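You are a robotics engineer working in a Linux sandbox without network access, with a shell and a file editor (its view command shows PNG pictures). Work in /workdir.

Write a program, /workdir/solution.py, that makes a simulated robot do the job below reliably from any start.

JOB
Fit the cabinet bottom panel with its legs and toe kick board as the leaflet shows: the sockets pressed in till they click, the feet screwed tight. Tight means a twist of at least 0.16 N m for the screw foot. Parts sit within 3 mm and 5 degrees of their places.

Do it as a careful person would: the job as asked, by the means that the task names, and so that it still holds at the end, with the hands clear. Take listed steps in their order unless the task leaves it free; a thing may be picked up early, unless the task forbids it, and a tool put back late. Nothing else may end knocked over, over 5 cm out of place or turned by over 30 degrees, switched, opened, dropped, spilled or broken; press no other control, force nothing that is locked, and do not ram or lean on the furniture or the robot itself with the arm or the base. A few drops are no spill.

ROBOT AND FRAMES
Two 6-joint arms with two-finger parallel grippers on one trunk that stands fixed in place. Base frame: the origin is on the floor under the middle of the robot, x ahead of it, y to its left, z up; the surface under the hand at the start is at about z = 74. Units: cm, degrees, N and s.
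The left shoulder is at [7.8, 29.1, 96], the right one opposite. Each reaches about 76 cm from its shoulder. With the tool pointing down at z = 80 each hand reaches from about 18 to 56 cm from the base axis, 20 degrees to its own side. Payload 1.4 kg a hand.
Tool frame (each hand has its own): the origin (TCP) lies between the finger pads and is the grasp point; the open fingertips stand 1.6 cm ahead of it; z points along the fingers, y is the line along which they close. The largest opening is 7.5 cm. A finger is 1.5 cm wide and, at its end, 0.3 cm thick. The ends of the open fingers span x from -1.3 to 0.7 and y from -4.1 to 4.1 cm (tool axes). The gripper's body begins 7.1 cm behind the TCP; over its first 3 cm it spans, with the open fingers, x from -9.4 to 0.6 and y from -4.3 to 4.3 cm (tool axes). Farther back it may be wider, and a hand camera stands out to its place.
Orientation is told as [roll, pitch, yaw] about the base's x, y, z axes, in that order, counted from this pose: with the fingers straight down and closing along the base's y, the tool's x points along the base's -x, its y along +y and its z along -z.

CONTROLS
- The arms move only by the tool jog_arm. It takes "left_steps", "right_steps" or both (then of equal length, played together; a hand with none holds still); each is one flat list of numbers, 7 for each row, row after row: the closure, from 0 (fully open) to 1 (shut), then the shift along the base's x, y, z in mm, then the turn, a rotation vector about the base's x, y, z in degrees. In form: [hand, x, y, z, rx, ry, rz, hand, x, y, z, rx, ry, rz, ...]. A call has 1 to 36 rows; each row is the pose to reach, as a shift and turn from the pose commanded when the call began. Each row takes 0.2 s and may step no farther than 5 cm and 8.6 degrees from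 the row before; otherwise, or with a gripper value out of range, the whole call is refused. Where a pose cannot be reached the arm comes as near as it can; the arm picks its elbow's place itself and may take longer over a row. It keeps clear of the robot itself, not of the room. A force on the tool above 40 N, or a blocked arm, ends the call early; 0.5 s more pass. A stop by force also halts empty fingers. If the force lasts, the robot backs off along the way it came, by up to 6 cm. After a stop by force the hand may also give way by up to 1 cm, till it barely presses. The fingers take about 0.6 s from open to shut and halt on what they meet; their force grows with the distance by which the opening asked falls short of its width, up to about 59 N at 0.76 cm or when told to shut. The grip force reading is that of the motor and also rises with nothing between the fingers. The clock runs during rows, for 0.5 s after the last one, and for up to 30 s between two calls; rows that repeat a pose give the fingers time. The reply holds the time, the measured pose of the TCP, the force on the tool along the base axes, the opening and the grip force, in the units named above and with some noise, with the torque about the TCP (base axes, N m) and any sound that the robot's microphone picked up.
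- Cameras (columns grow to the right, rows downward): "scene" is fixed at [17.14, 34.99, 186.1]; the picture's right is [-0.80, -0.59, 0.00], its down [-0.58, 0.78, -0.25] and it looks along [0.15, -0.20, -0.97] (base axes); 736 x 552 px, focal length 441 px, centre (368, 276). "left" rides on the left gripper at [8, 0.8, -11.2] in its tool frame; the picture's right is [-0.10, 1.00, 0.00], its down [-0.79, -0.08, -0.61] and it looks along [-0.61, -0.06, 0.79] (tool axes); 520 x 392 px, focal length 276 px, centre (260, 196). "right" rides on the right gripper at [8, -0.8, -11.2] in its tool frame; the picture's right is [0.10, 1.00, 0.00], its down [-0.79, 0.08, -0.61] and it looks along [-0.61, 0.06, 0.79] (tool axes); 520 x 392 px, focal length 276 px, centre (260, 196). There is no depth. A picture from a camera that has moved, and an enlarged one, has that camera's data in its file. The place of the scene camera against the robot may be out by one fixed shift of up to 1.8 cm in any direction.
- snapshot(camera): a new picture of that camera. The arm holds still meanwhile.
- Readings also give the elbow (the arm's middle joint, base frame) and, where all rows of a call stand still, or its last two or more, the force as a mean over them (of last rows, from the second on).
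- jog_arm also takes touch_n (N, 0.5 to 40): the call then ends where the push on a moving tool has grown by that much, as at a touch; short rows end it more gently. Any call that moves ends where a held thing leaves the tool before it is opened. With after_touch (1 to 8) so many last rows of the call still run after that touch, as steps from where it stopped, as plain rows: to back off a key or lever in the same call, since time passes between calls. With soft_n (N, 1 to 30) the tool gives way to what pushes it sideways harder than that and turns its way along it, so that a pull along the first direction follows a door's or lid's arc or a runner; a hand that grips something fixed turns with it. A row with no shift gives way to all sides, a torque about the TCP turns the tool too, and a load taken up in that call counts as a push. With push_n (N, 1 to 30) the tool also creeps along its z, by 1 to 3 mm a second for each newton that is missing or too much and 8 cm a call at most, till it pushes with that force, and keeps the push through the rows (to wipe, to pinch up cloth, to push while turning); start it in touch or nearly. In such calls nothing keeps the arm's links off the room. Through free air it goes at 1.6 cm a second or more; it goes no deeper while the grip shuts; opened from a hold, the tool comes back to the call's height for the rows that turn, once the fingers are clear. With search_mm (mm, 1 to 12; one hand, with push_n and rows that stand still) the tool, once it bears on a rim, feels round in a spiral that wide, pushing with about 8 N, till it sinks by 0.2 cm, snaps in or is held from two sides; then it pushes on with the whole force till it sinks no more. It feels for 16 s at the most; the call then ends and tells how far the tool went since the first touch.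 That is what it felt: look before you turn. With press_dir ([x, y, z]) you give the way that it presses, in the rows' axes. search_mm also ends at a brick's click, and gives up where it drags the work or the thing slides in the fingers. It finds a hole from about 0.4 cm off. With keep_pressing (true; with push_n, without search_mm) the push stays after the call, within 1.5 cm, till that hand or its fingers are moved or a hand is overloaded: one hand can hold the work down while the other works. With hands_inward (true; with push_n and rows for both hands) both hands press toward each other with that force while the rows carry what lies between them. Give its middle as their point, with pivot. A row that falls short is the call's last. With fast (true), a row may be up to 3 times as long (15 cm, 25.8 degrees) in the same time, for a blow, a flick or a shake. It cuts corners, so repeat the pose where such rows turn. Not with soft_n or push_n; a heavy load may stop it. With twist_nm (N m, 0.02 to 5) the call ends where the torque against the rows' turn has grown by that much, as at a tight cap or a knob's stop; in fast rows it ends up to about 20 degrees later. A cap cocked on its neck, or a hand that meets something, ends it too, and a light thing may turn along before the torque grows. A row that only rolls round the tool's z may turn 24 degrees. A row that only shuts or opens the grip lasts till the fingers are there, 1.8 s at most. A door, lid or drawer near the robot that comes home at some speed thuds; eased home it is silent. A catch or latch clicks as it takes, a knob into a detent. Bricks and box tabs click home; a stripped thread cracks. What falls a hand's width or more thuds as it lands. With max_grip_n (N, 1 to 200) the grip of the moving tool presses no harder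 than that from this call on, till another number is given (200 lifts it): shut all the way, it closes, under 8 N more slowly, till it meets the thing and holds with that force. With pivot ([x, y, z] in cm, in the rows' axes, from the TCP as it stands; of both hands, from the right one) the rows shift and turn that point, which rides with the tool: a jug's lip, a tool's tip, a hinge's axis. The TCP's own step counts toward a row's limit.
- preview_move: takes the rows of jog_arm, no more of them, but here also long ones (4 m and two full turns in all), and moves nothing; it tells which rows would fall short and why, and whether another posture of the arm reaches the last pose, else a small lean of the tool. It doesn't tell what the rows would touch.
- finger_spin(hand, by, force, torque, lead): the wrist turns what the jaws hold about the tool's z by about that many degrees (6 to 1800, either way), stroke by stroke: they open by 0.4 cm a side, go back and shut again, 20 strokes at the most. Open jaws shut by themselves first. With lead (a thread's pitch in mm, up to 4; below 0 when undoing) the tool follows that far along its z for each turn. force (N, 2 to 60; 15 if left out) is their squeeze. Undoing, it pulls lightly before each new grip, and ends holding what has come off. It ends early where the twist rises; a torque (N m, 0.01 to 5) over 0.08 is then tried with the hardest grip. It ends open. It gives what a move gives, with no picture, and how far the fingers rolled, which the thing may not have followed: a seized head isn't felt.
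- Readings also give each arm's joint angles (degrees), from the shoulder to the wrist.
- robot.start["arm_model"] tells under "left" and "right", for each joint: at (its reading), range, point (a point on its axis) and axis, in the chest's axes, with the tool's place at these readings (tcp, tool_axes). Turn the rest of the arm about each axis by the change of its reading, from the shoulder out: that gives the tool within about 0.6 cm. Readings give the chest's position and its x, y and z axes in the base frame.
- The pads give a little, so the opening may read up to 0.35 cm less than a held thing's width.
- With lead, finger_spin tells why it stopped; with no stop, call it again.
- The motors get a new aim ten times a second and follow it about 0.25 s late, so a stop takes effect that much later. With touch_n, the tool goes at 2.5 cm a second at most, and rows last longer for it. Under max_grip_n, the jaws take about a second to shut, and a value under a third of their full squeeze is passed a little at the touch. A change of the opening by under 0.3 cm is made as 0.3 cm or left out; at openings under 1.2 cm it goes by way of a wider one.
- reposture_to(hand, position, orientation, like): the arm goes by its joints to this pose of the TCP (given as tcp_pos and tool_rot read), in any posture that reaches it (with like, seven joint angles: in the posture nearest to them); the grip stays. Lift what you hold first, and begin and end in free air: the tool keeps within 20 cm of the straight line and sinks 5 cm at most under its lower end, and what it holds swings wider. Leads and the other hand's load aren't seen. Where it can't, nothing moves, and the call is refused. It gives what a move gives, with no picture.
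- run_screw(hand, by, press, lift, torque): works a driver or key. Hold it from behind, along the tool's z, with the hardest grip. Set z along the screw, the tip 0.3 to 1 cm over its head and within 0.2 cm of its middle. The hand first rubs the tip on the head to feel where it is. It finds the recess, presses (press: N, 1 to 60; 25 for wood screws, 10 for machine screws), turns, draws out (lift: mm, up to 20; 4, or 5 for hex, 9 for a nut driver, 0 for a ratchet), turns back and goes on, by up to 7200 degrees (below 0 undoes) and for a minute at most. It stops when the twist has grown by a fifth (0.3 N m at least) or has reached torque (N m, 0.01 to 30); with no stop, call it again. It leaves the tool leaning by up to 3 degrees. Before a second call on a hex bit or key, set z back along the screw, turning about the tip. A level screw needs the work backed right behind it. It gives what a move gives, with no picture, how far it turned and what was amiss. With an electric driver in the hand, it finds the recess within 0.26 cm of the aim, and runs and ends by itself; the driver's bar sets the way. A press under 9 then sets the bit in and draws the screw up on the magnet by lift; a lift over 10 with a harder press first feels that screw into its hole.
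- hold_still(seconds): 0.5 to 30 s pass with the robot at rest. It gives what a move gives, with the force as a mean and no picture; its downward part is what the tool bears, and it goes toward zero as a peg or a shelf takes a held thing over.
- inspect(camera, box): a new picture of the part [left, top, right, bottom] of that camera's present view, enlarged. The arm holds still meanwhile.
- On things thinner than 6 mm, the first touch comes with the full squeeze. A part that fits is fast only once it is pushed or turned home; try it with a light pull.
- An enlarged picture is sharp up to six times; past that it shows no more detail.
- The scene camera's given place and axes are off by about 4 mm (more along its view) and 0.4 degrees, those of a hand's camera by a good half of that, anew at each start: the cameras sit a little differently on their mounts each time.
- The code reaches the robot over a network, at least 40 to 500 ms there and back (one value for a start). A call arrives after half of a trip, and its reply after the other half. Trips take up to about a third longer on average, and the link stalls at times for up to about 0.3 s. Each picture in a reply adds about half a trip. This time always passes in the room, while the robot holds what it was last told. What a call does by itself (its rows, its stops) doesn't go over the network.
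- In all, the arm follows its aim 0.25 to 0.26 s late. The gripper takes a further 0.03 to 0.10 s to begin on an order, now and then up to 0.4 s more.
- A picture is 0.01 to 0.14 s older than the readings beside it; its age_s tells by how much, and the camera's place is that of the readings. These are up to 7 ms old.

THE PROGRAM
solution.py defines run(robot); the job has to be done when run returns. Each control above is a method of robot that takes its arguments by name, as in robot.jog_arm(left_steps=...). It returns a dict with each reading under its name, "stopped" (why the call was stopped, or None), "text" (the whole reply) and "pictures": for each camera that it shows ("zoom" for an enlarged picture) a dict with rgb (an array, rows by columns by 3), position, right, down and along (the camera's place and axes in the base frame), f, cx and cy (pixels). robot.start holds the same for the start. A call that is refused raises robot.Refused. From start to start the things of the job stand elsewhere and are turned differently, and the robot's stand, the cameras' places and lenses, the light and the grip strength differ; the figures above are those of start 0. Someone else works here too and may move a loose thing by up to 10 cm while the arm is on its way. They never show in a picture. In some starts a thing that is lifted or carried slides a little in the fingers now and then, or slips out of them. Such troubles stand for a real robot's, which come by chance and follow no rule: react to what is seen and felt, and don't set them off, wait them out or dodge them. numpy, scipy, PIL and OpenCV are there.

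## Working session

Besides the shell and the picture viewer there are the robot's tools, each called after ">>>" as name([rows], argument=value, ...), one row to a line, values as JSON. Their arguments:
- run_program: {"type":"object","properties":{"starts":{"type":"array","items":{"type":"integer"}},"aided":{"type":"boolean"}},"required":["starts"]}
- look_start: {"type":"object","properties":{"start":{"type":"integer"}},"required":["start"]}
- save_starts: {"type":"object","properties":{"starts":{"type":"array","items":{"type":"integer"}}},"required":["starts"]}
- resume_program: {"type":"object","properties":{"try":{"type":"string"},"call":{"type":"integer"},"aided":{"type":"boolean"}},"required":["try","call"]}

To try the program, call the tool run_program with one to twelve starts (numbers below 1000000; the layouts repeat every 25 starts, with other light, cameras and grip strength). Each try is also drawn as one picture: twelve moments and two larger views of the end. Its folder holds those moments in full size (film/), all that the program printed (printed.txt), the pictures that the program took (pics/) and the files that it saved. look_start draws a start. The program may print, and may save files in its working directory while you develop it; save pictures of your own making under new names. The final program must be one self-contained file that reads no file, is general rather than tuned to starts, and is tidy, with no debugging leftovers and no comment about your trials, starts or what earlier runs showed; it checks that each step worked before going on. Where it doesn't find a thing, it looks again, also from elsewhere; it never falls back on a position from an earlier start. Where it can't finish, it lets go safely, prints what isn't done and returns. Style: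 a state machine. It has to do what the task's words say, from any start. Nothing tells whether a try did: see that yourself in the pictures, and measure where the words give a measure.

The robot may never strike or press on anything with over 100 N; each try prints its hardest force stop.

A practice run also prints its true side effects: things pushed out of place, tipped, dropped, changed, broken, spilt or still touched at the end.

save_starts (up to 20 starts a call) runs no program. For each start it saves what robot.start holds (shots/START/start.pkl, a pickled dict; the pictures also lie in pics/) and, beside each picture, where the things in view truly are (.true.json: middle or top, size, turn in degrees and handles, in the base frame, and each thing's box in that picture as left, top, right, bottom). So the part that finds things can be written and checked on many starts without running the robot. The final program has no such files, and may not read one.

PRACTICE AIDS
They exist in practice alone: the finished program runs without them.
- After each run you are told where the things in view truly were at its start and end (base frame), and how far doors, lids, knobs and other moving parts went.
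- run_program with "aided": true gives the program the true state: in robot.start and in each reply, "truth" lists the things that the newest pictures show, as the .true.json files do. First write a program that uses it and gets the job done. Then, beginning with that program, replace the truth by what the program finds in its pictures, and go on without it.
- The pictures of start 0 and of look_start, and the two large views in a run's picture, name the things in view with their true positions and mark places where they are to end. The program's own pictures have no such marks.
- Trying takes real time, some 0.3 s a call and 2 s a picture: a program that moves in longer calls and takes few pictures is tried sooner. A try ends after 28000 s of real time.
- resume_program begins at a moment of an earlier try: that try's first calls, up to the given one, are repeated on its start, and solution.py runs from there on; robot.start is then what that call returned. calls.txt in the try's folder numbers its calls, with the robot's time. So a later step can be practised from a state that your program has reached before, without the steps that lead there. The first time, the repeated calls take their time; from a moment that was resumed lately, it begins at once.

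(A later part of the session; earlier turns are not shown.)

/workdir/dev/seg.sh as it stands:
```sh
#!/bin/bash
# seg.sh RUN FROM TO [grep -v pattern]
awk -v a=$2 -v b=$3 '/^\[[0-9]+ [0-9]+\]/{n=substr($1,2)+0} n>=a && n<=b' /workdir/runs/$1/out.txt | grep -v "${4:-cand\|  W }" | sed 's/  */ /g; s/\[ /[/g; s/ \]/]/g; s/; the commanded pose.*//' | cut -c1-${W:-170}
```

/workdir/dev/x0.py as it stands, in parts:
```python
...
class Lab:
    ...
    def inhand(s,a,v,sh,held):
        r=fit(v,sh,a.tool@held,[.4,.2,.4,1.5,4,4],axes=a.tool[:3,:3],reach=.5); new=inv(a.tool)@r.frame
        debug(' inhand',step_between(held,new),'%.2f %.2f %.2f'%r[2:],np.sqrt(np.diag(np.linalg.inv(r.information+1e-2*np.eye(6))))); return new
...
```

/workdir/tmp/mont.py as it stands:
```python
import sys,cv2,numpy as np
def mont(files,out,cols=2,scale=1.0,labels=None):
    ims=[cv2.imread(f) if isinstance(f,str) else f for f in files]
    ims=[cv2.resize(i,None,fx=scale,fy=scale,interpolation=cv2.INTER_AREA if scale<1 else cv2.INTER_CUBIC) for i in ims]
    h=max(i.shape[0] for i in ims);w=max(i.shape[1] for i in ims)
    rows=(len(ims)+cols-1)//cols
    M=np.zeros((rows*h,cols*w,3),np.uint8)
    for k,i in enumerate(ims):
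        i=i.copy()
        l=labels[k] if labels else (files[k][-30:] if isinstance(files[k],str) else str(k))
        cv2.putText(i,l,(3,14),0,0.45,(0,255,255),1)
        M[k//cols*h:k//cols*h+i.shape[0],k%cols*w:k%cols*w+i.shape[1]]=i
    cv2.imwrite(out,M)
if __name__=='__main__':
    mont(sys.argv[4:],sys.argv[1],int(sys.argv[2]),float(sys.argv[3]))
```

```bash
cd /workdir && W=230 dev/seg.sh 025_start4 278 356 'panel \[-\?[0-9. -]*\] [01]\|== \|dips\| off ' | sed 's/info [0-9]* //; s/panel \[.*//' | head -90
```

```text
[278 571] put 0.57 [27.56 -23.64 78.8] TRUE [25.4, -25.7, 78.8] yaw 105.0 tilt 0
[278 571] move board [27.56 -23.64 78.8] lean 0 False right (1.2, (-1.0, -1.0), 8.4, 0) tilt 23 cost 2.0 True [29.93 21.38 75.8]
[281 577] seen [-0.69 -0.23 -0. -0.02 -0. 0.48] 0.91 0.78 0.66 TRUE [25.4, -25.7, 78.8] yaw 105.0 tilt 0
[283 581] grasp [-0.09 -0.05 0. 0.48 -0.13 -0.23] 1.16 [-0.04 -0.06 -0.03 0.31 -0.28 -0.09]
[284 583] lifted [-0.12 0. -0.07 0.07 0.14 -0.07] F -0.1
[285 583] inhand [-0. -0.05 -0.15 -0.55 -0.16 -0.07] tight 0.55 0.12 0.53 loose 1.00 SLID [-0. -0.05 -0.15 -0.55 -0.16 -0.07]
[286 591] arrived [-0.07 -0.1 -0.16 0.08 -0.03 -0.17] [0.6] [62.92 60.39 39.83 59.93 78.74 -27.21]
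[287 591] inhand [-0.02 -0.05 -0.48 -0.64 -0.02 0.07] tight 0.46 0.13 0.53 loose 1.00 SLID [-0.02 -0.05 -0.48 -0.64 -0.02 0.07]
[288 591] board [-0.1 -0.04 -0.01 0.18 -0.3 -0.04] 0.91 0.39 0.66 [-0.27 -0.23 2.96 -0.38 -0.35 0.01] TRUE clip [33.9, 30.4, 79.2] -90.0 clip [33.9, 9.3, 79.2] -87.0 board [30.4, 19.8, 83.6] -90.0 
[290 594] inhand [0.13 -0. 0.01 -0.03 0.08 0.14] tight 1.00 0.13 0.50 loose 1.00 [0.13 -0.11 -0.07 -1.34 0.1 0.19]
[291 594] board [-0.09 0.03 -0. 0.26 -0.11 -0.12] 0.96 0.39 0.65 [0.16 0.13 2.95 0.55 -0.44 -0.12] TRUE clip [33.9, 30.4, 79.2] -90.0 clip [33.9, 9.3, 79.2] -87.0 board [30.8, 20.1, 83.7] -90.0 
[293 598] inhand [0.16 -0. 0.01 -0.03 0.09 0.05] tight 0.96 0.13 0.49 loose 1.00 [0.17 -0.12 -0.08 -1.44 0.11 0.02]
[294 598] board [0. -0.05 -0. 0.05 -0.17 -0.18] 0.92 0.39 0.67 [-0.02 -0.1 2.45 0.15 -0.07 0.16] TRUE clip [33.9, 30.4, 79.2] -90.0 clip [33.9, 9.3, 79.2] -87.0 board [30.7, 19.9, 83.2] -90.0 
[295 602] work -> [-0.11 -0.84 0.19 -1.63 1.58 0.08] F 4.3 1.16
[296 604] press 0.45 5 -> [-0.31 -0.96 -0.11 -0.15 0.4 0.09] F 4.1 1.16
[296 604] ENTRY board 0 -0.11 OUT 
[297 606] press 2.75 0 -> [-0.19 -1.08 2.54 -0.25 0.09 -0.26] F -0.1 1.16
[298 606] inhand [-0.09 -0. 0.01 -0.03 0.02 0.04] tight 1.00 0.14 0.54 loose 1.00 [-0.07 -0.03 0.08 -0.37 -0.05 0.13]
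[299 606] board [0.11 0.02 -0. 0.17 -0.12 -0.09] 0.96 0.39 0.65 [-0.18 -1.06 2.55 -0.11 -0.01 -0.33] TRUE clip [33.8, 30.0, 79.2] -70.0 clip [33.8, 8.9, 79.2] -69.0 board [30.5, 19.0, 83.3] -90.0 
[301 610] inhand [-0.02 -0. 0.01 -0.03 0.04 0.13] tight 1.00 0.13 0.54 loose 1.00 [-0. -0.02 0.07 -0.28 -0. 0.1]
[302 610] board [0.11 -0.02 0. 0.07 -0.05 -0.19] 0.93 0.38 0.66 [0.12 -0.02 2.83 0.44 -0.09 -0.12] TRUE clip [33.8, 30.0, 79.2] -70.0 clip [33.8, 8.9, 79.2] -69.0 board [30.8, 19.9, 83.5] -90.0 
[303 614] work -> [0.03 -0.84 0.32 -1.87 1.55 -0.11] F 2.7 1.16
[304 616] press 0.45 5 -> [-0.16 -0.95 -0.11 -0.19 0.76 -0.03] F 3.2 1.16
[304 616] ENTRY board 1 -0.11 OUT 
[305 618] press 2.75 0 -> [-0. -1.2 2.45 -0.09 0.17 -0.3] F -0.3 1.16
[306 618] inhand [-0.23 -0. 0. -0. -0.07 0.25] tight 1.00 0.14 0.58 loose 1.00 [-0.21 -0.01 0.04 -0.17 -0.16 0.21]
[307 618] board [-0.04 0.11 -0. 0.12 0.03 -0.04] 0.94 0.40 0.66 [-0.28 -1.08 2.46 0.03 0.14 -0.11] TRUE clip [34.1, 29.6, 79.2] -54.0 clip [34.1, 8.6, 79.2] -54.0 board [30.4, 18.9, 83.1] -90.0 
[309 621] inhand [0.26 -0. 0.01 -0.03 -0.48 -0.09] tight 1.00 0.18 0.56 loose 1.00 [0.15 -0.03 0.01 -0.4 0.11 0.01]
[310 621] board [-0.03 -0.07 0. 0.18 0.34 -0.1] 0.95 0.38 0.63 [0.18 -0.08 2.78 0.41 -0.37 -0.15] TRUE clip [34.1, 29.6, 79.2] -54.0 clip [34.1, 8.6, 79.2] -54.0 board [30.9, 19.9, 83.5] -90.0 
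[311 625] work -> [0.08 -0.93 0.4 -2.11 1.26 -0.15] F 3.0 1.16
[312 627] press 0.45 5 -> [-0.14 -1. -0.06 -0.33 0.46 0.03] F 3.1 1.16
[312 627] ENTRY board 2 -0.06 OUT 
[313 630] press 2.75 0 -> [-0.09 -1.08 2.56 0.19 0.08 -0.36] F 0.1 1.16
[314 630] inhand [-0.11 -0. 0. -0.01 -0.02 0.25] tight 1.00 0.13 0.59 loose 1.00 [-0.09 0.02 0.07 0.26 -0.07 0.18]
[315 630] board [-0.04 0.11 -0. 0.24 0.07 -0.11] 0.93 0.40 0.64 [-0.24 -0.95 2.57 0.42 0.14 -0.23] TRUE clip [34.1, 29.6, 79.2] -53.0 clip [34.1, 8.6, 79.2] -53.0 board [30.5, 19.0, 83.2] -90.0 
[317 633] inhand [0.17 -0. 0.01 -0.03 -0.33 -0.04] tight 1.00 0.18 0.58 loose 1.00 [0.1 -0.04 0.01 -0.47 0.07 0.07]
[318 633] board [-0.02 -0.06 -0. 0.13 0.31 -0.08] 0.94 0.38 0.62 [-0.04 -0.1 2.71 0.25 -0.26 -0.1] TRUE clip [34.1, 29.6, 79.2] -53.0 clip [34.1, 8.6, 79.2] -53.0 board [30.7, 19.9, 83.4] -90.0 
[319 638] work -> [-0.08 -0.85 0.33 -1.85 1.39 -0.11] F 4.0 1.16
[320 639] press 0.45 5 -> [-0.26 -1. -0.03 -0.29 0.59 -0.12] F 3.7 1.16
[320 639] ENTRY board 3 -0.03 OUT 
[321 642] press 2.75 0 -> [-0.25 -0.95 2.73 0.23 0.02 -0.08] F -0.1 1.16
[322 642] inhand [-0.01 0. -0.01 0.02 -0.05 0.06] tight 1.00 0.14 0.61 loose 1.00 [-0.02 -0. -0.07 -0.02 -0.02 0.09]
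[323 642] board [-0.06 -0.02 -0. 0.15 0.1 -0.07] 0.92 0.39 0.63 [-0.31 -0.96 2.72 0.4 0.07 -0.1] TRUE clip [34.1, 29.6, 79.2] -53.0 clip [34.1, 8.6, 79.2] -53.0 board [30.4, 19.0, 83.3] -90.0 
[325 646] inhand [0. -0. 0.01 -0.02 0.04 0.09] tight 1.00 0.13 0.58 loose 1.00 [0.01 -0.02 0.03 -0.19 0.01 0.09]
[326 646] board [0.07 0.06 -0. 0.15 0.07 -0.14] 0.89 0.38 0.63 [0.03 0.03 2.72 0.34 -0.11 -0.06] TRUE clip [34.1, 29.6, 79.2] -53.0 clip [34.1, 8.6, 79.2] -53.0 board [30.7, 20.0, 83.4] -90.0 
[327 650] work -> [-0.04 -1.01 0.4 -2.19 1.72 -0.11] F 2.9 1.16
[327 650] ENTRY board 4 0.40 OUT 
[328 653] press 2.75 0 -> [-0.04 -1.16 2.47 -0.09 0.15 -0.04] F -0.3 1.16
[329 653] inhand [-0.08 0. -0. 0.01 -0.04 0.17] tight 1.00 0.13 0.59 loose 1.00 [-0.08 -0. -0.02 -0.02 -0.06 0.18]
[330 653] board [-0.05 0.03 -0. 0.07 0.05 -0.] 0.96 0.39 0.64 [-0.17 -1.13 2.47 -0.02 0.16 0.12] TRUE clip [34.1, 29.6, 79.2] -53.0 clip [34.1, 8.6, 79.2] -52.0 board [30.6, 18.9, 83.1] -90.0 
[332 656] inhand [0.05 -0. 0.01 -0.02 0.05 -0.04] tight 1.00 0.14 0.57 loose 1.00 [0.06 -0.02 0.02 -0.27 0.04 -0.02]
[333 656] board [0.06 -0.03 -0. 0.09 -0.07 -0.1] 0.92 0.38 0.63 [0.12 0.04 2.83 0.37 -0.03 0.02] TRUE clip [34.1, 29.6, 79.2] -53.0 clip [34.1, 8.6, 79.2] -52.0 board [30.8, 20.0, 83.5] -90.0 
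[334 661] work -> [-0.01 -0.85 0.29 -1.6 1.43 -0.18] F 5.0 1.16
[335 662] press 0.45 5 -> [-0.31 -1. -0.11 -0.24 0.62 0.01] F 4.3 1.16
[335 662] ENTRY board 5 -0.11 OUT 
[336 665] press 2.75 0 -> [-0.42 -1.07 2.65 0.08 -0.05 -0.09] F 0.6 1.16
[337 665] inhand [-0.03 0. -0.01 0.02 -0.05 0.11] tight 1.00 0.13 0.61 loose 1.00 [-0.04 -0.02 -0.06 -0.19 -0.03 0.14]
[338 665] board [0.01 0.01 -0. 0.07 0.08 -0.07] 0.92 0.37 0.65 [-0.44 -1.05 2.64 0.17 -0.02 -0.05] TRUE clip [34.1, 29.6, 79.2] -53.0 clip [34.1, 8.6, 79.2] -52.0 board [30.3, 18.9, 83.2] -90.0 
[340 669] inhand [-0.03 0. -0. 0. -0.02 0.04] tight 1.00 0.13 0.60 loose 1.00 [-0.04 -0.03 -0.05 -0.36 -0.03 0.08]
[341 669] board [0.04 0.01 -0. 0.03 0.04 -0.05] 0.82 0.38 0.63 [-0.04 0.12 2.83 0.73 -0.17 0.07] TRUE clip [34.1, 29.6, 79.2] -53.0 clip [34.1, 8.6, 79.2] -52.0 board [30.7, 20.1, 83.4] -90.0 
[342 673] work -> [-0.02 -0.73 0.29 -1.69 1.48 0.05] F 3.3 1.16
[343 675] press 0.45 5 -> [-0.24 -0.78 -0.11 -0.23 0.67 0.04] F 2.9 1.16
[343 675] ENTRY board 6 -0.11 IN 
[344 675] board [0.02 0.05 -0. 0.24 0.08 -0.01] 0.83 0.37 0.55 [-0.25 -0.73 -0.09 0.01 0.75 0.02] TRUE clip [34.1, 29.6, 79.2] -53.0 clip [34.1, 8.6, 79.2] -52.0 board [30.5, 19.3, 80.6] -90.0 
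[345 677] press -0.11 0 -> [-0.32 -0.22 0.07 0.09 0.28 0.16] F 0.3 1.16
[346 677] board [0.01 0.02 -0. 0.26 0.03 -0.08] 0.74 0.37 0.55 [-0.33 -0.2 0.08 0.35 0.31 0.09] TRUE clip [34.1, 29.6, 79.2] -53.0 clip [34.1, 8.6, 79.2] -52.0 board [30.4, 19.8, 80.7] -90.0 
[347 679] press -0.11 0 -> [-0.1 -0.02 0.1 0.29 0.19 -0.08] F 0.4 1.16
[348 679] board [-0.17 0.07 -0. 0.09 0.17 0.16] 0.88 0.38 0.55 [-0.29 0.06 0.11 0.39 0.36 0.09] TRUE clip [34.1, 29.6, 79.2] -53.0 clip [34.1, 8.6, 79.2] -52.0 board [30.5, 20.0, 80.7] -90.0 
[349 682] press 0.10 0 -> [-0.16 -0.12 -0.05 -0.21 0.08 -0.02] F -0.0 1.16
[354 691] board [-0.29 0.01 -0.01 0.11 -0.25 0.13] 0.77 1.00 0.77 [-0.29 0.01 -0.01 0.11 -0.25 0.14] TRUE clip [34.1, 29.6, 79.2] -53.0 clip [34.1, 8.6, 79.2] -52.0 board [30.4, 20.0, 80.6] -90.0
[354 691] move board [29.71 21.42 80.59] lean 0 False left (1.2, (-1.0, -1.0), 8.4, 0) tilt 15 cost 0.2 True [30.02 21.42 75.8]
```

```bash
cd /workdir && ls runs/025_start13 | grep '^k0[23]' | tr '\n' ' '; ls runs/025_start13/pics | tail -30 | tr '\n' ' '
```

```text
k0206_panel.jpg k0206_verify.jpg k0210_measure.jpg k0212_pick.jpg k0216_hand.jpg k0218_hand.jpg k0224_put.jpg k0227_pick.jpg k0231_hand.jpg k0233_hand.jpg k0234_board.jpg k0234_panel.jpg k0236_hand.jpg k0237_board.jpg k0237_panel.jpg k0241_hand.jpg k0242_board.jpg k0242_panel.jpg k0244_hand.jpg k0245_board.jpg k0245_panel.jpg k0251_hand.jpg k0252_board.jpg k0252_panel.jpg k0254_hand.jpg k0255_board.jpg k0255_panel.jpg k0261_hand.jpg k0262_board.jpg k0262_panel.jpg k0265_hand.jpg k0266_board.jpg k0266_panel.jpg k0268_hand.jpg k0269_board.jpg k0269_panel.jpg k0273_hand.jpg k0274_board.jpg k0274_panel.jpg k0276_hand.jpg k0277_board.jpg k0277_panel.jpg k0284_hand.jpg k0285_board.jpg k0285_panel.jpg k0287_hand.jpg k0288_board.jpg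 k0288_panel.jpg k0292_hand.jpg k0293_board.jpg k0293_panel.jpg k0295_hand.jpg k0296_board.jpg k0296_panel.jpg k0300_board.jpg k0300_panel.jpg k0306_board.jpg k0306_panel.jpg k0308_panel.jpg k0310_panel.jpg k0312_panel.jpg k0314_panel.jpg k0316_panel.jpg k0318_panel.jpg k0320_panel.jpg k0322_panel.jpg k0324_panel.jpg k0326_panel.jpg k0328_panel.jpg k0331_panel.jpg k0334_panel.jpg k0338_panel.jpg k0342_panel.jpg k0345_panel.jpg k0345_world.jpg k0348_panel.jpg k0350_panel.jpg k0352_panel.jpg k0354_panel.jpg k0356_panel.jpg k0358_panel.jpg k0360_panel.jpg k0362_panel.jpg k0364_panel.jpg k0367_panel.jpg k0369_panel.jpg k0371_panel.jpg k0374_panel.jpg k0376_panel.jpg k0379_panel.jpg k0383_panel.jpg k0383_world.jpg 397_left.json 397_left.png 399_left.json 399_left.png 401_left.json 401_left.png 403_left.json 403_left.png 405_left.json 405_left.png 407_left.json 407_left.png 410_left.json 410_left.png 412_left.json 412_left.png 415_left.json 415_left.png 417_left.json 417_left.png 419_left.json 419_left.png 422_right.json 422_right.png 425_right.json 425_right.png 428_left.json 428_left.png 432_right.json 432_right.png 
```

```bash
cd /workdir && cat > dev/bseg.sh <<'E'
#!/bin/bash
# board phase of a run, compact
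W=250 dev/seg.sh $1 $2 $3 '\] *panel \|== \|dips\| off \|  W \|inhand.*loose [0-9.]*  *\[' | sed 's/info [0-9]* //; s/panel \[.*//; s/^\(\[[0-9]*\) [0-9]*\]/\1]/; s/board \[[^]]*\] \([0-9.]* [0-9.]* [0-9.]*\)/B \1/; s/ 1\.1[0-9]$//; s/clip \[\([0-9.-]*\), \([0-9.-]*\), \([0-9.]*\)\]/c \1 \2 \3/g; s/tight.*SLID.*/SLID/'
E
chmod +x dev/bseg.sh; dev/bseg.sh 025_start0 245 320; echo; dev/bseg.sh 025_start2 252 306
```

```text
[245] grasp [-0.05 -0.1 0.22 0.02 -0.34 -0.08] 1.17 [-0.08 0.02 0.02 0.17 0.17 -0.08]
[246] lifted [-0.16 -0.01 -0.16 0.19 0.07 0.02] F -0.1
[247] inhand [-0.03 -0.22 -0.23 -1.28 0.37 -0.02] SLID
[248] arrived [0.06 0.22 -0.06 0.26 -0.34 0.2] [2] [34.63 0.44 126.81 37. 75.28 -50.22]
[250] B 0.57 0.25 0.51 [0.09 0.54 4.93 0.44 -1.01 0.28] TRUE c 34.0 -0.9 79.2 -87.0 c 33.4 20.1 79.2 -89.0 board [30.6, 10.1, 85.8] -88.0 
[253] B 0.70 0.26 0.49 [0.21 0.35 2.39 0.59 -0.6 0.2] TRUE c 34.0 -0.9 79.2 -87.0 c 33.4 20.1 79.2 -89.0 board [30.7, 9.9, 83.2] -88.0 
[254] work -> [0.18 0.39 1.02 0.8 0.93 0.11] F 2.1
[255] press 0.72 5 -> [0.06 0.48 0.91 0.32 0.42 0.19] F 5.3
[255] ENTRY board 0 0.91 OUT 
[256] press 2.75 0 -> [-0.07 0.61 2.54 0.5 0.12 -0.07] F -0.0
[258] B 0.84 0.26 0.52 [0.01 0.58 2.54 0.58 0.05 -0.2] TRUE c 33.9 -0.9 79.3 -87.0 c 33.4 20.1 79.2 -89.0 board [30.5, 10.1, 83.4] -88.0 
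[261] B 0.80 0.26 0.53 [0.06 -0.04 2.44 0.09 -0.29 -0.07] TRUE c 33.9 -0.9 79.3 -87.0 c 33.4 20.1 79.2 -89.0 board [30.5, 9.5, 83.3] -88.0 
[262] work -> [0.07 0.53 1.01 1.2 1.1 0.11] F 2.4
[263] press 0.71 5 -> [-0.12 0.67 0.85 0.53 0.37 0.25] F 5.5
[263] ENTRY board 1 0.85 IN 
[264] press -0.20 2 -> [-0.14 0.65 0.83 0.31 -0.15 0.27] F 9.8
[265] press -0.20 2 -> [-0.16 0.65 0.82 0.31 -0.06 0.23] F 9.4
[266] press -0.20 2 -> [-0.16 0.64 0.82 0.31 -0.05 0.23] F 9.2
[267] press -0.20 2 -> [-0.16 0.64 0.81 0.31 -0.05 0.23] F 9.2
[268] press -0.20 4 -> [-0.14 0.68 0.76 0.17 -0.21 0.27] F 11.8
[269] press -0.20 7 -> [-0.2 0.71 0.72 0.1 -0.08 0.29] F 15.2
[270] press -0.20 11 -> [-0.32 0.8 0.64 0.22 -0.07 0.25] F 19.3
[271] press 2.75 0 -> [-0.38 1.05 2.53 0.4 -0.04 0.14] F -0.1
[273] B 0.63 0.27 0.48 [-0.49 0.95 2.52 0.57 0.06 0.12] TRUE c 34.1 -0.9 79.2 -87.0 c 33.4 20.1 79.2 -90.0 board [30.1, 10.5, 83.4] -88.0 
[276] B 0.72 0.26 0.52 [0.02 0.17 2.39 0.35 -0.06 0.22] TRUE c 34.1 -0.9 79.2 -87.0 c 33.4 20.1 79.2 -90.0 board [30.5, 9.7, 83.2] -88.0 
[277] work -> [-0.02 0.51 0.99 0.97 1.2 0.22] F 3.0
[278] press 0.69 5 -> [-0.17 0.64 0.86 0.5 0.41 0.21] F 5.3
[278] ENTRY board 2 0.86 IN 
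[279] press -0.20 2 -> [-0.17 0.62 0.82 0.18 -0.03 0.4] F 9.5
[280] press -0.20 2 -> [-0.2 0.59 0.81 0.18 -0.03 0.3] F 9.5
[281] press -0.20 2 -> [-0.22 0.57 0.81 0.19 -0.03 0.29] F 9.5
[282] press -0.20 2 -> [-0.2 0.6 0.79 0.19 -0.03 0.39] F 9.4
[283] press -0.20 4 -> [-0.18 0.64 0.77 0.05 -0.18 0.53] F 12.1
[284] press -0.20 7 -> [-0.21 0.68 0.73 0.21 -0.23 0.52] F 15.6
[285] press -0.20 11 -> [-0.4 0.79 0.63 0.41 -0.02 0.4] F 19.8
[286] press 2.75 0 -> [-0.45 0.92 2.63 0.6 -0.09 0.03] F -0.0
[288] B 0.70 0.27 0.51 [-0.69 0.89 2.62 0.75 0.48 0.24] TRUE c 34.1 -0.9 79.2 -86.0 c 33.4 20.1 79.2 -91.0 board [30.0, 10.4, 83.5] -88.0 
[291] B 0.63 0.27 0.53 [0.25 0.08 2.41 0.25 -0.52 -0.22] TRUE c 34.1 -0.9 79.2 -86.0 c 33.4 20.1 79.2 -91.0 board [30.7, 9.6, 83.3] -89.0 
[292] work -> [0.1 0.49 1. 1.07 1.03 0.06] F 2.4
[293] press 0.70 5 -> [-0.06 0.52 0.9 0.52 0.24 0.24] F 5.7
[293] ENTRY board 3 0.90 OUT 
[294] press 2.75 0 -> [-0.05 0.68 2.46 0.38 -0.08 0.] F -0.1
[296] B 0.78 0.27 0.52 [-0.09 0.61 2.45 0.48 -0.21 -0.2] TRUE c 34.1 -0.9 79.2 -86.0 c 33.4 20.2 79.2 -92.0 board [30.4, 10.1, 83.3] -89.0 
[299] B 0.83 0.27 0.53 [0.23 0.06 2.31 0.31 -0.33 0.11] TRUE c 34.1 -0.9 79.2 -86.0 c 33.4 20.2 79.2 -92.0 board [30.7, 9.6, 83.2] -88.0 
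[300] work -> [-0. 0.49 0.94 1.23 1.14 0.03] F 2.2
[301] press 0.64 5 -> [-0.06 0.5 0.44 0.36 0.41 0.38] F 1.2
[301] ENTRY board 4 0.44 IN 
[302] press -0.20 2 -> [-0.08 0.37 0.37 -0.58 -0.06 0.37] F 6.6
[303] press -0.20 2 -> [-0.16 0.26 0.35 -0.47 -0.05 0.17] F 6.7
[304] press -0.20 2 -> [-0.16 0.24 0.35 -0.47 -0.05 0.07] F 6.4
[305] press -0.20 2 -> [-0.18 0.24 0.35 -0.47 -0.05 0.07] F 6.5
[306] press -0.20 4 -> [-0.16 0.26 0.33 -0.41 0.01 0.13] F 8.2
[307] press -0.20 7 -> [-0.16 0.35 0.28 -0.17 0.05 0.18] F 11.0
[308] press -0.20 11 -> [-0.18 0.45 0.26 -0.06 0.05 0.24] F 15.2
[309] B 0.76 0.29 0.50 [-0.18 0.1 0.26 -0.16 -0.02 -0.26] TRUE c 33.9 -1.0 79.3 -85.0 c 33.4 20.2 79.2 -93.0 board [30.3, 9.8, 81.2] -88.0 
[310] press 0.26 0 -> [-0.12 0.3 0.37 -0.43 -0.21 0.15] F 0.7
[311] B 0.79 0.29 0.50 [-0.15 0.11 0.37 -0.53 -0.21 -0.34] TRUE c 33.9 -1.0 79.3 -85.0 c 33.4 20.2 79.2 -92.0 board [30.3, 9.8, 81.3] -88.0 
[312] press 0.26 0 -> [-0.18 0.17 0.4 -0.53 -0.21 0.05] F 1.5
[313] B 0.87 0.29 0.51 [-0.12 0.06 0.39 -0.64 -0.33 -0.33] TRUE c 33.9 -1.0 79.3 -85.0 c 33.4 20.2 79.2 -92.0 board [30.3, 9.7, 81.3] -88.0 
[314] press 0.40 0 -> [-0.21 0.17 0.38 -0.43 -0.1 -0.09] F -0.1
[319] B 0.92 1.00 0.70 [-0.16 0.37 -0.01 0.05 0.19 -0.18] TRUE c 34.0 -0.8 79.2 -93.0 c 33.4 20.2 79.2 -93.0 board [30.4, 9.9, 80.6] -88.0
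[319] move board [29.13 8.71 80.59] lean 0 False left (1.2, (-1.0, -1.0), 8.4, 0) tilt 15 cost 0.2 True [29.28 8.34 75.8]

[253] grasp [0.05 -0. 0.25 -0.42 -0.29 0.26] 1.17 [0.08 -0. 0.26 -0.36 -0.29 -0.2]
[254] lifted [0.01 -0.01 0.3 -0.31 -0.2 0.1] F 0.9
[256] arrived [0.11 0.11 0.19 0.23 -0.43 0.03] [2] [25.31 18.04 104.85 43.56 71.14 -64.67]
[258] B 0.74 0.26 0.50 [-0.13 0.16 5.17 0.38 -0.4 0.28] TRUE c 43.7 -0.4 79.2 -91.0 c 43.7 20.5 79.2 -90.0 board [40.4, 10.1, 85.8] -90.0 
[261] B 0.84 0.26 0.49 [0.15 0.14 2.68 0.42 -0.51 0.11] TRUE c 43.7 -0.4 79.2 -91.0 c 43.7 20.5 79.2 -90.0 board [40.7, 10.1, 83.3] -90.0 
[262] work -> [0.14 0.09 1.3 0.12 1.08 0.36] F 4.2
[263] press 1.00 5 -> [-0.11 -0.12 0.85 -0.6 1.03 0.22] F 2.4
[263] ENTRY board 0 0.85 IN 
[264] press -0.20 2 -> [-0.05 -0.78 0.51 -1.74 -0.04 -0.33] F 3.4
[265] press -0.20 2 -> [-0.18 -0.65 -0.1 0.51 0.02 -0.02] F 2.2
[266] B 0.78 0.27 0.48 [-0.06 -0.69 -0.11 0.62 -0.11 0.55] TRUE c 43.7 -0.2 79.2 -100.0 c 43.8 20.3 79.2 -80.0 board [40.5, 9.4, 80.6] -90.0 
[267] press -0.10 0 -> [0.03 -0.12 0.01 0.24 -0.04 0.03] F -0.0
[268] B 0.91 0.28 0.50 [-0. -0.23 -0. 0.19 -0.04 0.33] TRUE c 43.8 -0.1 79.2 -105.0 c 43.9 20.4 79.2 -85.0 board [40.6, 9.8, 80.7] -90.0 
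[269] press -0.10 0 -> [0.11 0.08 0. 0.22 -0.14 0.07] F -0.1
[270] B 0.95 0.28 0.52 [0.05 -0.03 -0.01 0.17 -0.12 0.38] TRUE c 43.8 0.0 79.2 -108.0 c 43.9 20.5 79.2 -89.0 board [40.6, 10.0, 80.7] -90.0 
[271] press 0.00 0 -> [0. 0.09 -0.07 0.44 0.05 -0.01] F -0.0
[276] B 0.83 1.00 0.75 [0.02 -0.06 -0.01 0.06 0.08 0.27] TRUE c 43.8 0.0 79.2 -109.0 c 43.9 20.5 79.2 -90.0 board [40.6, 10.0, 80.6] -90.0
[276] move board [40.21 10.43 80.6] lean 0 False left (1.2, (-1.0, -1.0), 8.4, 0) tilt 15 cost 0.2 True [40.19 10.43 75.8]
[278] measure [0.04 0.1 -0.12 -0.01 -0.41 0.25] 0.93 1.00 0.80 [40.21 10.54 80.48] TRUE [40.6, 10.0, 80.6] yaw -90.0 tilt 0 
[278] facing [-0. -0.42]
[278] yaw -89.9
[278] move board [40.25 10.54 80.48] lean 0 False left (1.2, (-1.0, -1.0), 8.4, 0) tilt 15 cost 0.2 True [40.19 10.43 75.8]
[280] measure [0.07 0.1 0.03 -0.01 -0.41 0.15] 0.91 1.00 0.78 [40.28 10.64 80.51] TRUE [40.6, 10.0, 80.6] yaw -90.0 tilt 0 
[280] facing [-0. -0.4]
[280] yaw -89.7
[280] move board [40.32 10.63 80.51] lean 0 False left (1.2, (-1.0, -1.0), 8.4, 0) tilt 15 cost 0.2 True [40.19 10.43 75.8]
[282] measure [0. 0.04 -0.03 -0.01 -0.4 0.04] 0.92 1.00 0.79 [40.28 10.67 80.48] TRUE [40.6, 10.0, 80.6] yaw -90.0 tilt 0 
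[282] facing [-0. -0.42]
[282] yaw -89.7
[282] move board [40.32 10.67 80.48] lean 0 False left (1.2, (-1.0, -1.0), 8.4, 0) tilt 15 cost 0.2 True [40.19 10.43 75.8]
[284] seen [-0.01 0. -0. 0. -0. -0.08] 0.89 0.72 0.65 TRUE [40.6, 10.0, 80.6] yaw -90.0 tilt 0 
[286] grasp [-0.02 -0.03 0.15 -0.2 -0.22 -0.15] 1.17 [-0.03 -0.06 0.05 -0.09 -0.12 -0.28]
[287] lifted [0.14 0.03 0.02 -0. -0.31 -0.14] F -0.0
[289] arrived [0.11 0.03 -0.07 0.01 -0.12 -0.1] [2] [31.59 23.61 97.56 47.53 78.3 -59.68]
[291] B 0.71 0.23 0.26 [0.01 -0.37 4.92 -0.08 0.03 0.03] TRUE c 43.9 0.1 79.2 -111.0 c 43.7 20.6 79.2 -92.0 board [40.6, 9.7, 85.6] -90.0 
[294] B 0.66 0.25 0.23 [0.14 -0.41 2.66 -0.29 -0.44 0.01] TRUE c 43.9 0.1 79.2 -111.0 c 43.7 20.6 79.2 -92.0 board [40.7, 9.7, 83.3] -90.0 
[295] work -> [-0.44 0.49 0.55 1.07 2.17 -0.22] F 1.5
[296] press 0.45 5 -> [-0.32 0.37 -0.01 -0.05 0.23 -0.42] F 0.5
[296] ENTRY board 0 -0.01 IN 
[297] B 0.70 0.27 0.30 [-0.47 0.08 -0.02 -0.12 0.27 -0.38] TRUE c 43.9 0.0 79.2 -111.0 c 43.7 20.6 79.3 -92.0 board [40.2, 10.1, 80.6] -90.0 
[298] press -0.01 0 -> [-0.21 0.34 -0.01 -0.02 -0.17 -0.39] F -0.0
[299] B 0.78 0.27 0.26 [-0.37 0.05 -0.02 -0.08 -0.1 -0.2] TRUE c 43.9 0.0 79.2 -111.0 c 43.7 20.5 79.2 -91.0 board [40.2, 10.1, 80.7] -90.0 
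[300] press -0.01 0 -> [-0.27 0.36 -0.1 -0. 0.03 -0.23] F -0.0
[305] B 0.65 1.00 0.72 [-0.34 0.01 -0.01 0.03 0. -0.01] TRUE c 43.9 0.0 79.2 -111.0 c 43.7 20.5 79.2 -91.0 board [40.2, 10.1, 80.6] -90.0
[305] move board [39.85 10.44 80.59] lean 0 False left (1.2, (-1.0, -1.0), 8.4, 0) tilt 15 cost 0.2 True [40.19 10.43 75.8]
```

```bash
cd /workdir && dev/bseg.sh 025_start13 228 307 | head -70; ls runs/025_start13/pics | grep png | tail -45 | tr '\n' ' '
```

```text
[229] grasp [0.07 -0.02 0.16 -0.12 -0.2 -0.08] 1.16 [-0.02 0.08 0.14 0.05 0.01 -0.02]
[230] lifted [0.08 -0.03 -0.03 0.03 0.22 -0.21] F -0.8
[232] arrived [0.13 0.14 0.15 0.12 -0.38 -0.04] [2] [8.18 5.36 119.99 50.37 75.43 -78.97]
[233] inhand [-0.55 0.02 -1.65 0.21 1. -0.12] SLID
[234] B 0.81 0.20 0.29 [0.43 -0.36 3.5 0.51 0.38 -0.06] TRUE c 38.9 35.5 79.2 -90.0 c 38.7 14.3 79.2 -80.0 board [35.8, 25.0, 85.9] -91.0 
[237] B 0.61 0.19 0.25 [0.21 -0.34 2.55 0.19 -0.6 -2.03] TRUE c 38.9 35.5 79.2 -90.0 c 38.7 14.3 79.2 -80.0 board [36.1, 25.1, 85.0] -91.0 
[238] work -> [0.19 0.01 1.97 -0.08 0.5 0.03] F 8.5
[239] press 1.67 5 -> [0.14 -0.01 1.97 -0.06 0.01 -0.15] F 5.8
[239] ENTRY board 0 1.97 OUT 
[240] press 2.75 0 -> [0.12 -0.03 2.66 0.05 0.15 -0.08] F -0.0
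[242] B 0.62 0.22 0.24 [0.22 -0.28 2.66 0.19 -0.35 -2.27] TRUE c 38.8 35.5 79.2 -90.0 c 38.6 14.3 79.2 -81.0 board [36.2, 25.1, 85.1] -91.0 
[245] B 0.62 0.21 0.25 [0.05 -0.3 2.52 0.06 -0.28 -2.26] TRUE c 38.8 35.5 79.2 -90.0 c 38.6 14.3 79.2 -81.0 board [36.0, 25.1, 84.9] -91.0 
[246] work -> [0.38 -0.05 2.04 -0.17 0.18 0.09] F 8.7
[247] work -> [0.21 -0.01 2.08 0.03 -0.27 0.03] F -0.0
[248] work -> [-0.4 0.17 1.03 0.26 1.08 0.05] F -0.1
[249] press 0.73 5 -> [-1.52 0.41 0.07 0.6 2.14 0.06] F -0.0
[249] ENTRY board 1 0.07 OUT 
[250] press 2.75 0 -> [-1.44 0.41 2.72 0.2 0.01 0.04] F -0.0
[252] B 0.88 0.18 0.27 [-1.08 0.11 3.31 0.11 -0.2 -0.52] TRUE c 39.0 35.8 79.2 -105.0 c 38.7 14.3 79.2 -81.0 board [34.5, 25.6, 85.7] -91.0 
[255] B 0.64 0.21 0.26 [0.09 -0.31 2.52 0.09 -0.46 -2.08] TRUE c 39.0 35.8 79.2 -105.0 c 38.7 14.3 79.2 -81.0 board [36.0, 25.1, 84.9] -90.0 
[256] work -> [0.35 -0.05 2.02 -0.28 0.25 0.15] F 8.6
[257] work -> [0.2 -0.05 2.13 0.13 -0.29 -0.29] F -0.0
[258] work -> [-0.73 0.2 0.9 0.4 2.3 -0.11] F 0.7
[259] press 0.60 5 -> [-1.96 0.45 -0.25 0.48 2.49 -0.06] F -0.0
[259] ENTRY board 2 -0.25 OUT 
[260] press 2.75 0 -> [-1.83 0.45 2.75 -0. -0.12 -0.04] F -0.0
[262] B 0.71 0.17 0.26 [-1.73 0.1 3.31 -0.2 -0.26 -1.72] TRUE c 38.9 35.8 79.2 -105.0 c 38.6 14.3 79.2 -81.0 board [34.1, 25.6, 85.7] -91.0 
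[264] arrived [-0.02 0.07 0.03 -0.16 -0.1 0.06] [2] [7.69 3.58 118.22 53.28 75.02 -79.36]
[266] B 0.62 0.22 0.24 [-0.28 -0.19 5.03 -0. -0.33 -3.07] TRUE c 38.9 35.8 79.2 -105.0 c 38.6 14.3 79.2 -81.0 board [35.9, 25.2, 87.4] -91.0 
[269] B 0.64 0.23 0.24 [-0.22 -0.15 2.44 0.24 -0.24 -2.87] TRUE c 38.9 35.8 79.2 -105.0 c 38.6 14.3 79.2 -81.0 board [36.0, 25.2, 84.8] -90.0 
[270] work -> [0.2 -0.26 1.56 -0.83 0.84 0.08] F 4.7
[271] press 1.26 5 -> [-0.63 -0.4 0.94 -0.43 1.54 -0.22] F 2.2
[271] ENTRY board 3 0.94 OUT 
[272] press 2.75 0 -> [-0.49 -0.29 2.74 -0. -0.25 0.06] F -0.0
[274] B 0.59 0.22 0.24 [-0.54 -0.74 2.73 -0.1 0.06 -2.3] TRUE c 39.1 36.1 79.2 -121.0 c 38.7 14.3 79.2 -79.0 board [35.4, 24.8, 85.1] -91.0 
[277] B 0.49 0.21 0.23 [-0.01 -0.48 2.51 0.02 0.07 -2.58] TRUE c 39.1 36.1 79.2 -121.0 c 38.7 14.3 79.2 -79.0 board [36.0, 25.0, 84.9] -91.0 
[278] work -> [0.28 -0.11 1.4 -0.29 0.59 -0.12] F 4.0
[279] work -> [0.14 -0.11 2.1 -0.25 -0.17 -0.09] F -0.0
[280] work -> [-0.73 0.2 0.96 0.32 2.15 -0.05] F 1.6
[281] work -> [-0.36 0.12 1.04 0.3 1.1 0.24] F -0.5
[282] press 0.74 5 -> [-1.42 0.33 0.04 0.54 2.06 0.18] F -0.0
[282] ENTRY board 4 0.04 OUT 
[283] press 2.75 0 -> [-1.42 0.37 2.59 0.12 0.22 0.09] F -0.5
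[285] B 0.57 0.18 0.24 [-1.49 -0.13 2.55 -0.3 0.39 -2.02] TRUE c 39.1 36.1 79.2 -125.0 c 38.7 14.2 79.2 -77.0 board [34.5, 25.4, 84.9] -90.0 
[288] B 0.50 0.18 0.23 [0.13 -0.47 2.45 0.03 -0.32 -1.99] TRUE c 39.1 36.1 79.2 -125.0 c 38.7 14.2 79.2 -77.0 board [36.0, 25.0, 84.9] -90.0 
[289] work -> [0.22 -0.19 1.33 -0.51 0.87 0.08] F 3.1
[290] press 1.03 5 -> [-0.08 -0.31 0.94 -0.71 0.86 0.08] F 2.3
[290] ENTRY board 5 0.94 OUT 
[291] press 2.75 0 -> [0.02 -0.22 2.67 0.09 -0.14 -0.05] F -0.0
[293] B 0.31 0.21 0.22 [-0.09 -0.79 2.67 -0.01 0.26 -2.04] TRUE c 39.1 36.1 79.2 -125.0 c 38.7 14.2 79.2 -74.0 board [35.9, 24.8, 85.0] -90.0 
[296] B 0.39 0.17 0.22 [0.06 -0.59 2.43 -0.05 -0.03 -1.94] TRUE c 39.1 36.1 79.2 -125.0 c 38.7 14.2 79.2 -74.0 board [35.9, 25.0, 84.9] -90.0 
[297] work -> [0.22 0. 1.14 -0.08 0.72 0.11] F 2.5
[298] press 0.84 5 -> [-0.82 0.07 0.34 -0.14 1.69 0.05] F 2.4
[298] ENTRY board 6 0.34 IN 
[299] press -0.20 2 -> [-1.2 0.14 -0.47 0.11 1.03 -0.08] F 0.1
[300] B 0.33 0.19 0.26 [-0.87 -0.15 -0.44 0.02 1.02 0.32] TRUE c 39.1 36.1 79.2 -126.0 c 38.7 14.2 79.2 -73.0 board [34.7, 25.1, 81.9] -90.0 
[301] press -0.47 0 -> [-1.45 0.24 -0.73 0.32 0.96 0.04] F -2.6
[306] B 0.15 1.00 0.02 [-0.59 -8.8 0. 0. -0.02 0.] TRUE c 39.1 36.1 79.2 -126.0 c 38.7 14.2 79.2 -73.0 board [28.0, 25.4, 75.6] -90.0
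315_zoom.png 317_left.png 318_zoom.png 326_left.png 327_zoom.png 329_left.png 330_zoom.png 334_left.png 335_zoom.png 338_left.png 339_zoom.png 343_zoom.png 349_zoom.png 351_left.png 353_left.png 356_left.png 358_left.png 360_left.png 362_left.png 364_left.png 366_left.png 369_left.png 371_left.png 373_left.png 376_right.png 380_left.png 384_right.png 388_left.png 391_right.png 395_left.png 397_left.png 399_left.png 401_left.png 403_left.png 405_left.png 407_left.png 410_left.png 412_left.png 415_left.png 417_left.png 419_left.png 422_right.png 425_right.png 428_left.png 432_right.png 
```

```bash
cd /workdir && python tmp/mont.py tmp/a.jpg 4 0.75 $(ls runs/025_start13/pics/*.png | grep 'left\|right' | tail -34 | head -16) && echo ok
```

```text
ok
```

View /workdir/tmp/a.jpg

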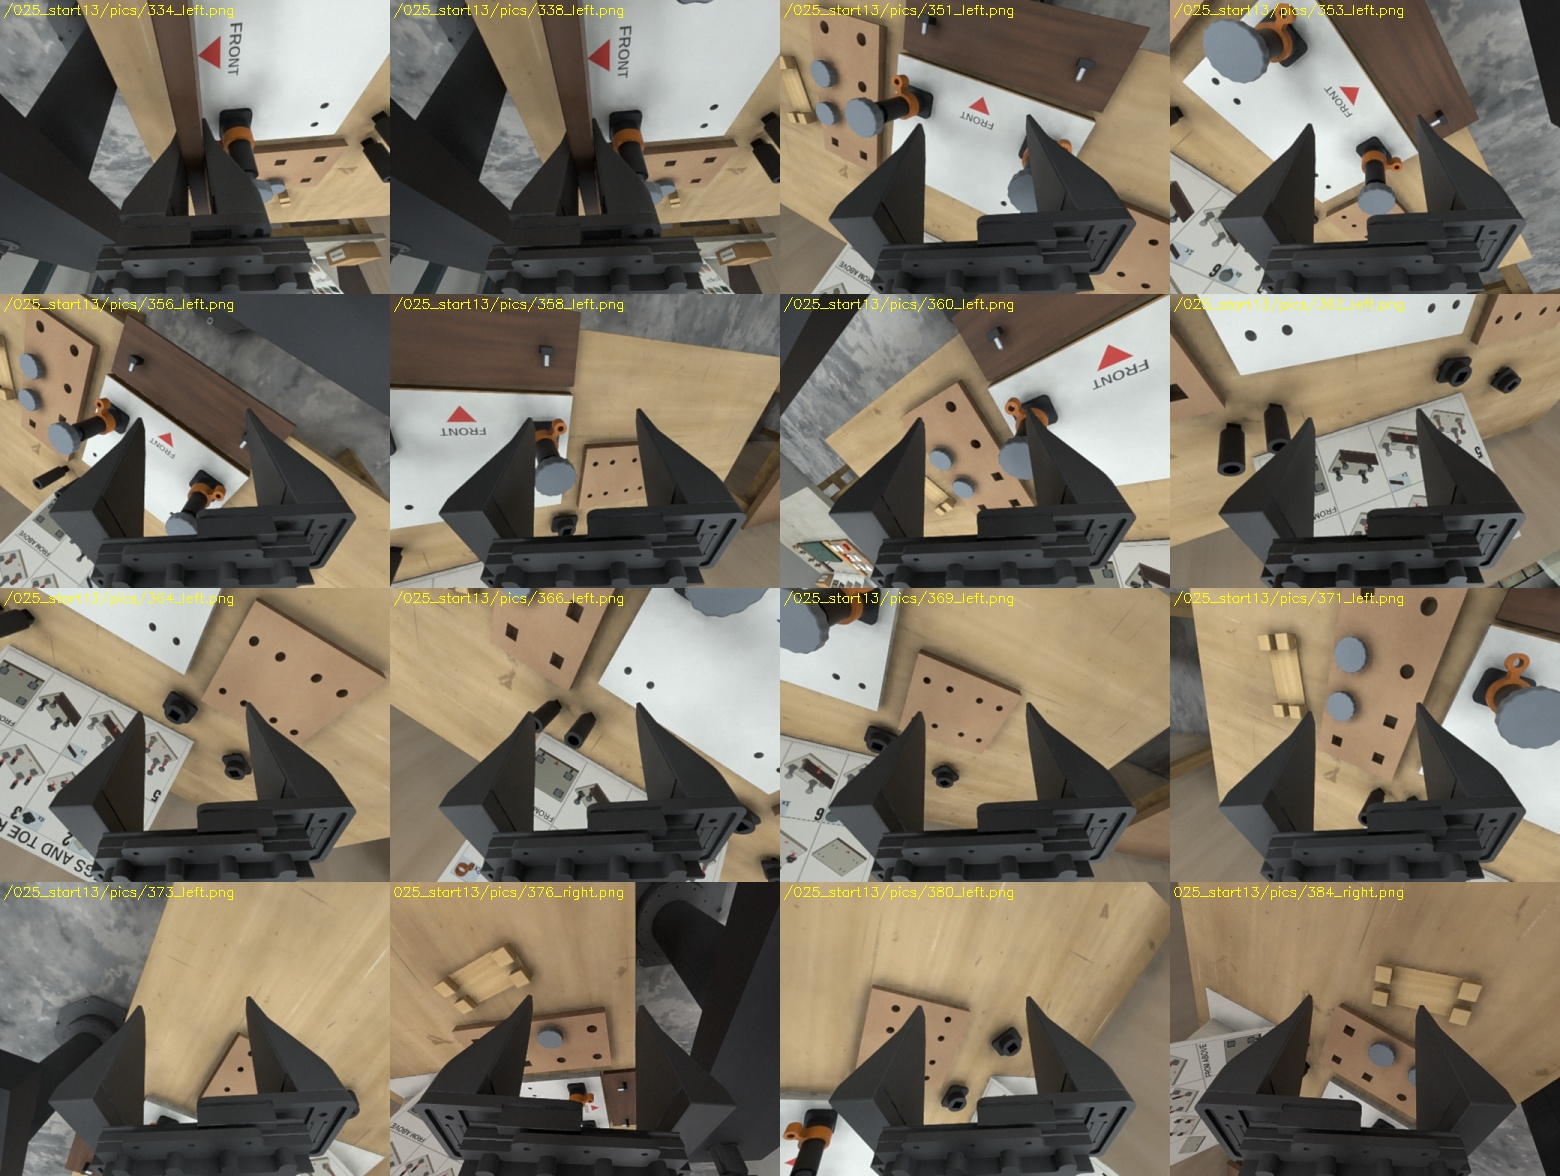

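```bash
cd /workdir && python - <<'E'
import cv2,numpy as np
def c(f,x,y,r=36):
    im=cv2.imread('runs/025_start13/pics/'+f); im=cv2.copyMakeBorder(im,50,50,50,50,0); x+=50;y+=50
    return cv2.resize((255*(im[y-r:y+r,x-r:x+r]/255)**.7).astype('uint8'),(432,432),interpolation=cv2.INTER_CUBIC)
k=4/3
L=[c('351_left.png',int((1083-780)*k),int(72*k)),c('358_left.png',int((547-390)*k),int((358-294)*k)),c('360_left.png',int((997-780)*k),int((340-294)*k)),
c('353_left.png',int((1438-1170)*k),int(120*k)),c('371_left.png',int((1517-1170)*k),int((665-588)*k)),c('360_left.png',int((1013-780)*k),int((408-294)*k))]
cv2.imwrite('tmp/a.jpg',np.r_[np.concatenate(L[:3],1),np.concatenate(L[3:],1)])
E
grep -n "BRACKETS\|PINS\|PIN_Y" src/*.py | cut -c1-200
```

```text
src/25_parts.py:3:FRONT_X, REAR_X, LEG_Y, PEG_X, EYE_X, PIN_Y = -4.8, 7.0, 10.5, 1.8, 3.5, 1.9
src/25_parts.py:42:BRACKETS = Shape('black', [Solid(rectangle(1.5, 2.1, x, 1.65), 4.3, 5.4) for x in (-LEG_Y, LEG_Y)])
src/25_parts.py:43:PINS = Shape('white', [Solid(circle(0.4, x, PIN_Y, 12), 2.8, 4.3) for x in (-LEG_Y, LEG_Y)])
src/65_world.py:31:        return [(shape, self.frame) for shape in ([BOARD, BRACKETS, PINS] if self.kind is BOARDS else [self.shape])]
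src/65_world.py:187:        for side, solid in itertools.product((0, 1), BRACKETS.solids):
src/65_world.py:223:                           'board': ([x - EYE_X - PIN_Y, 0, 0], [-90])}[kind.name]
src/68_grip.py:10:           'board': Entry(1.45, 0.9, 5, [-90], (-0.4, 0.8), (0, PIN_Y, 2.75))}
```

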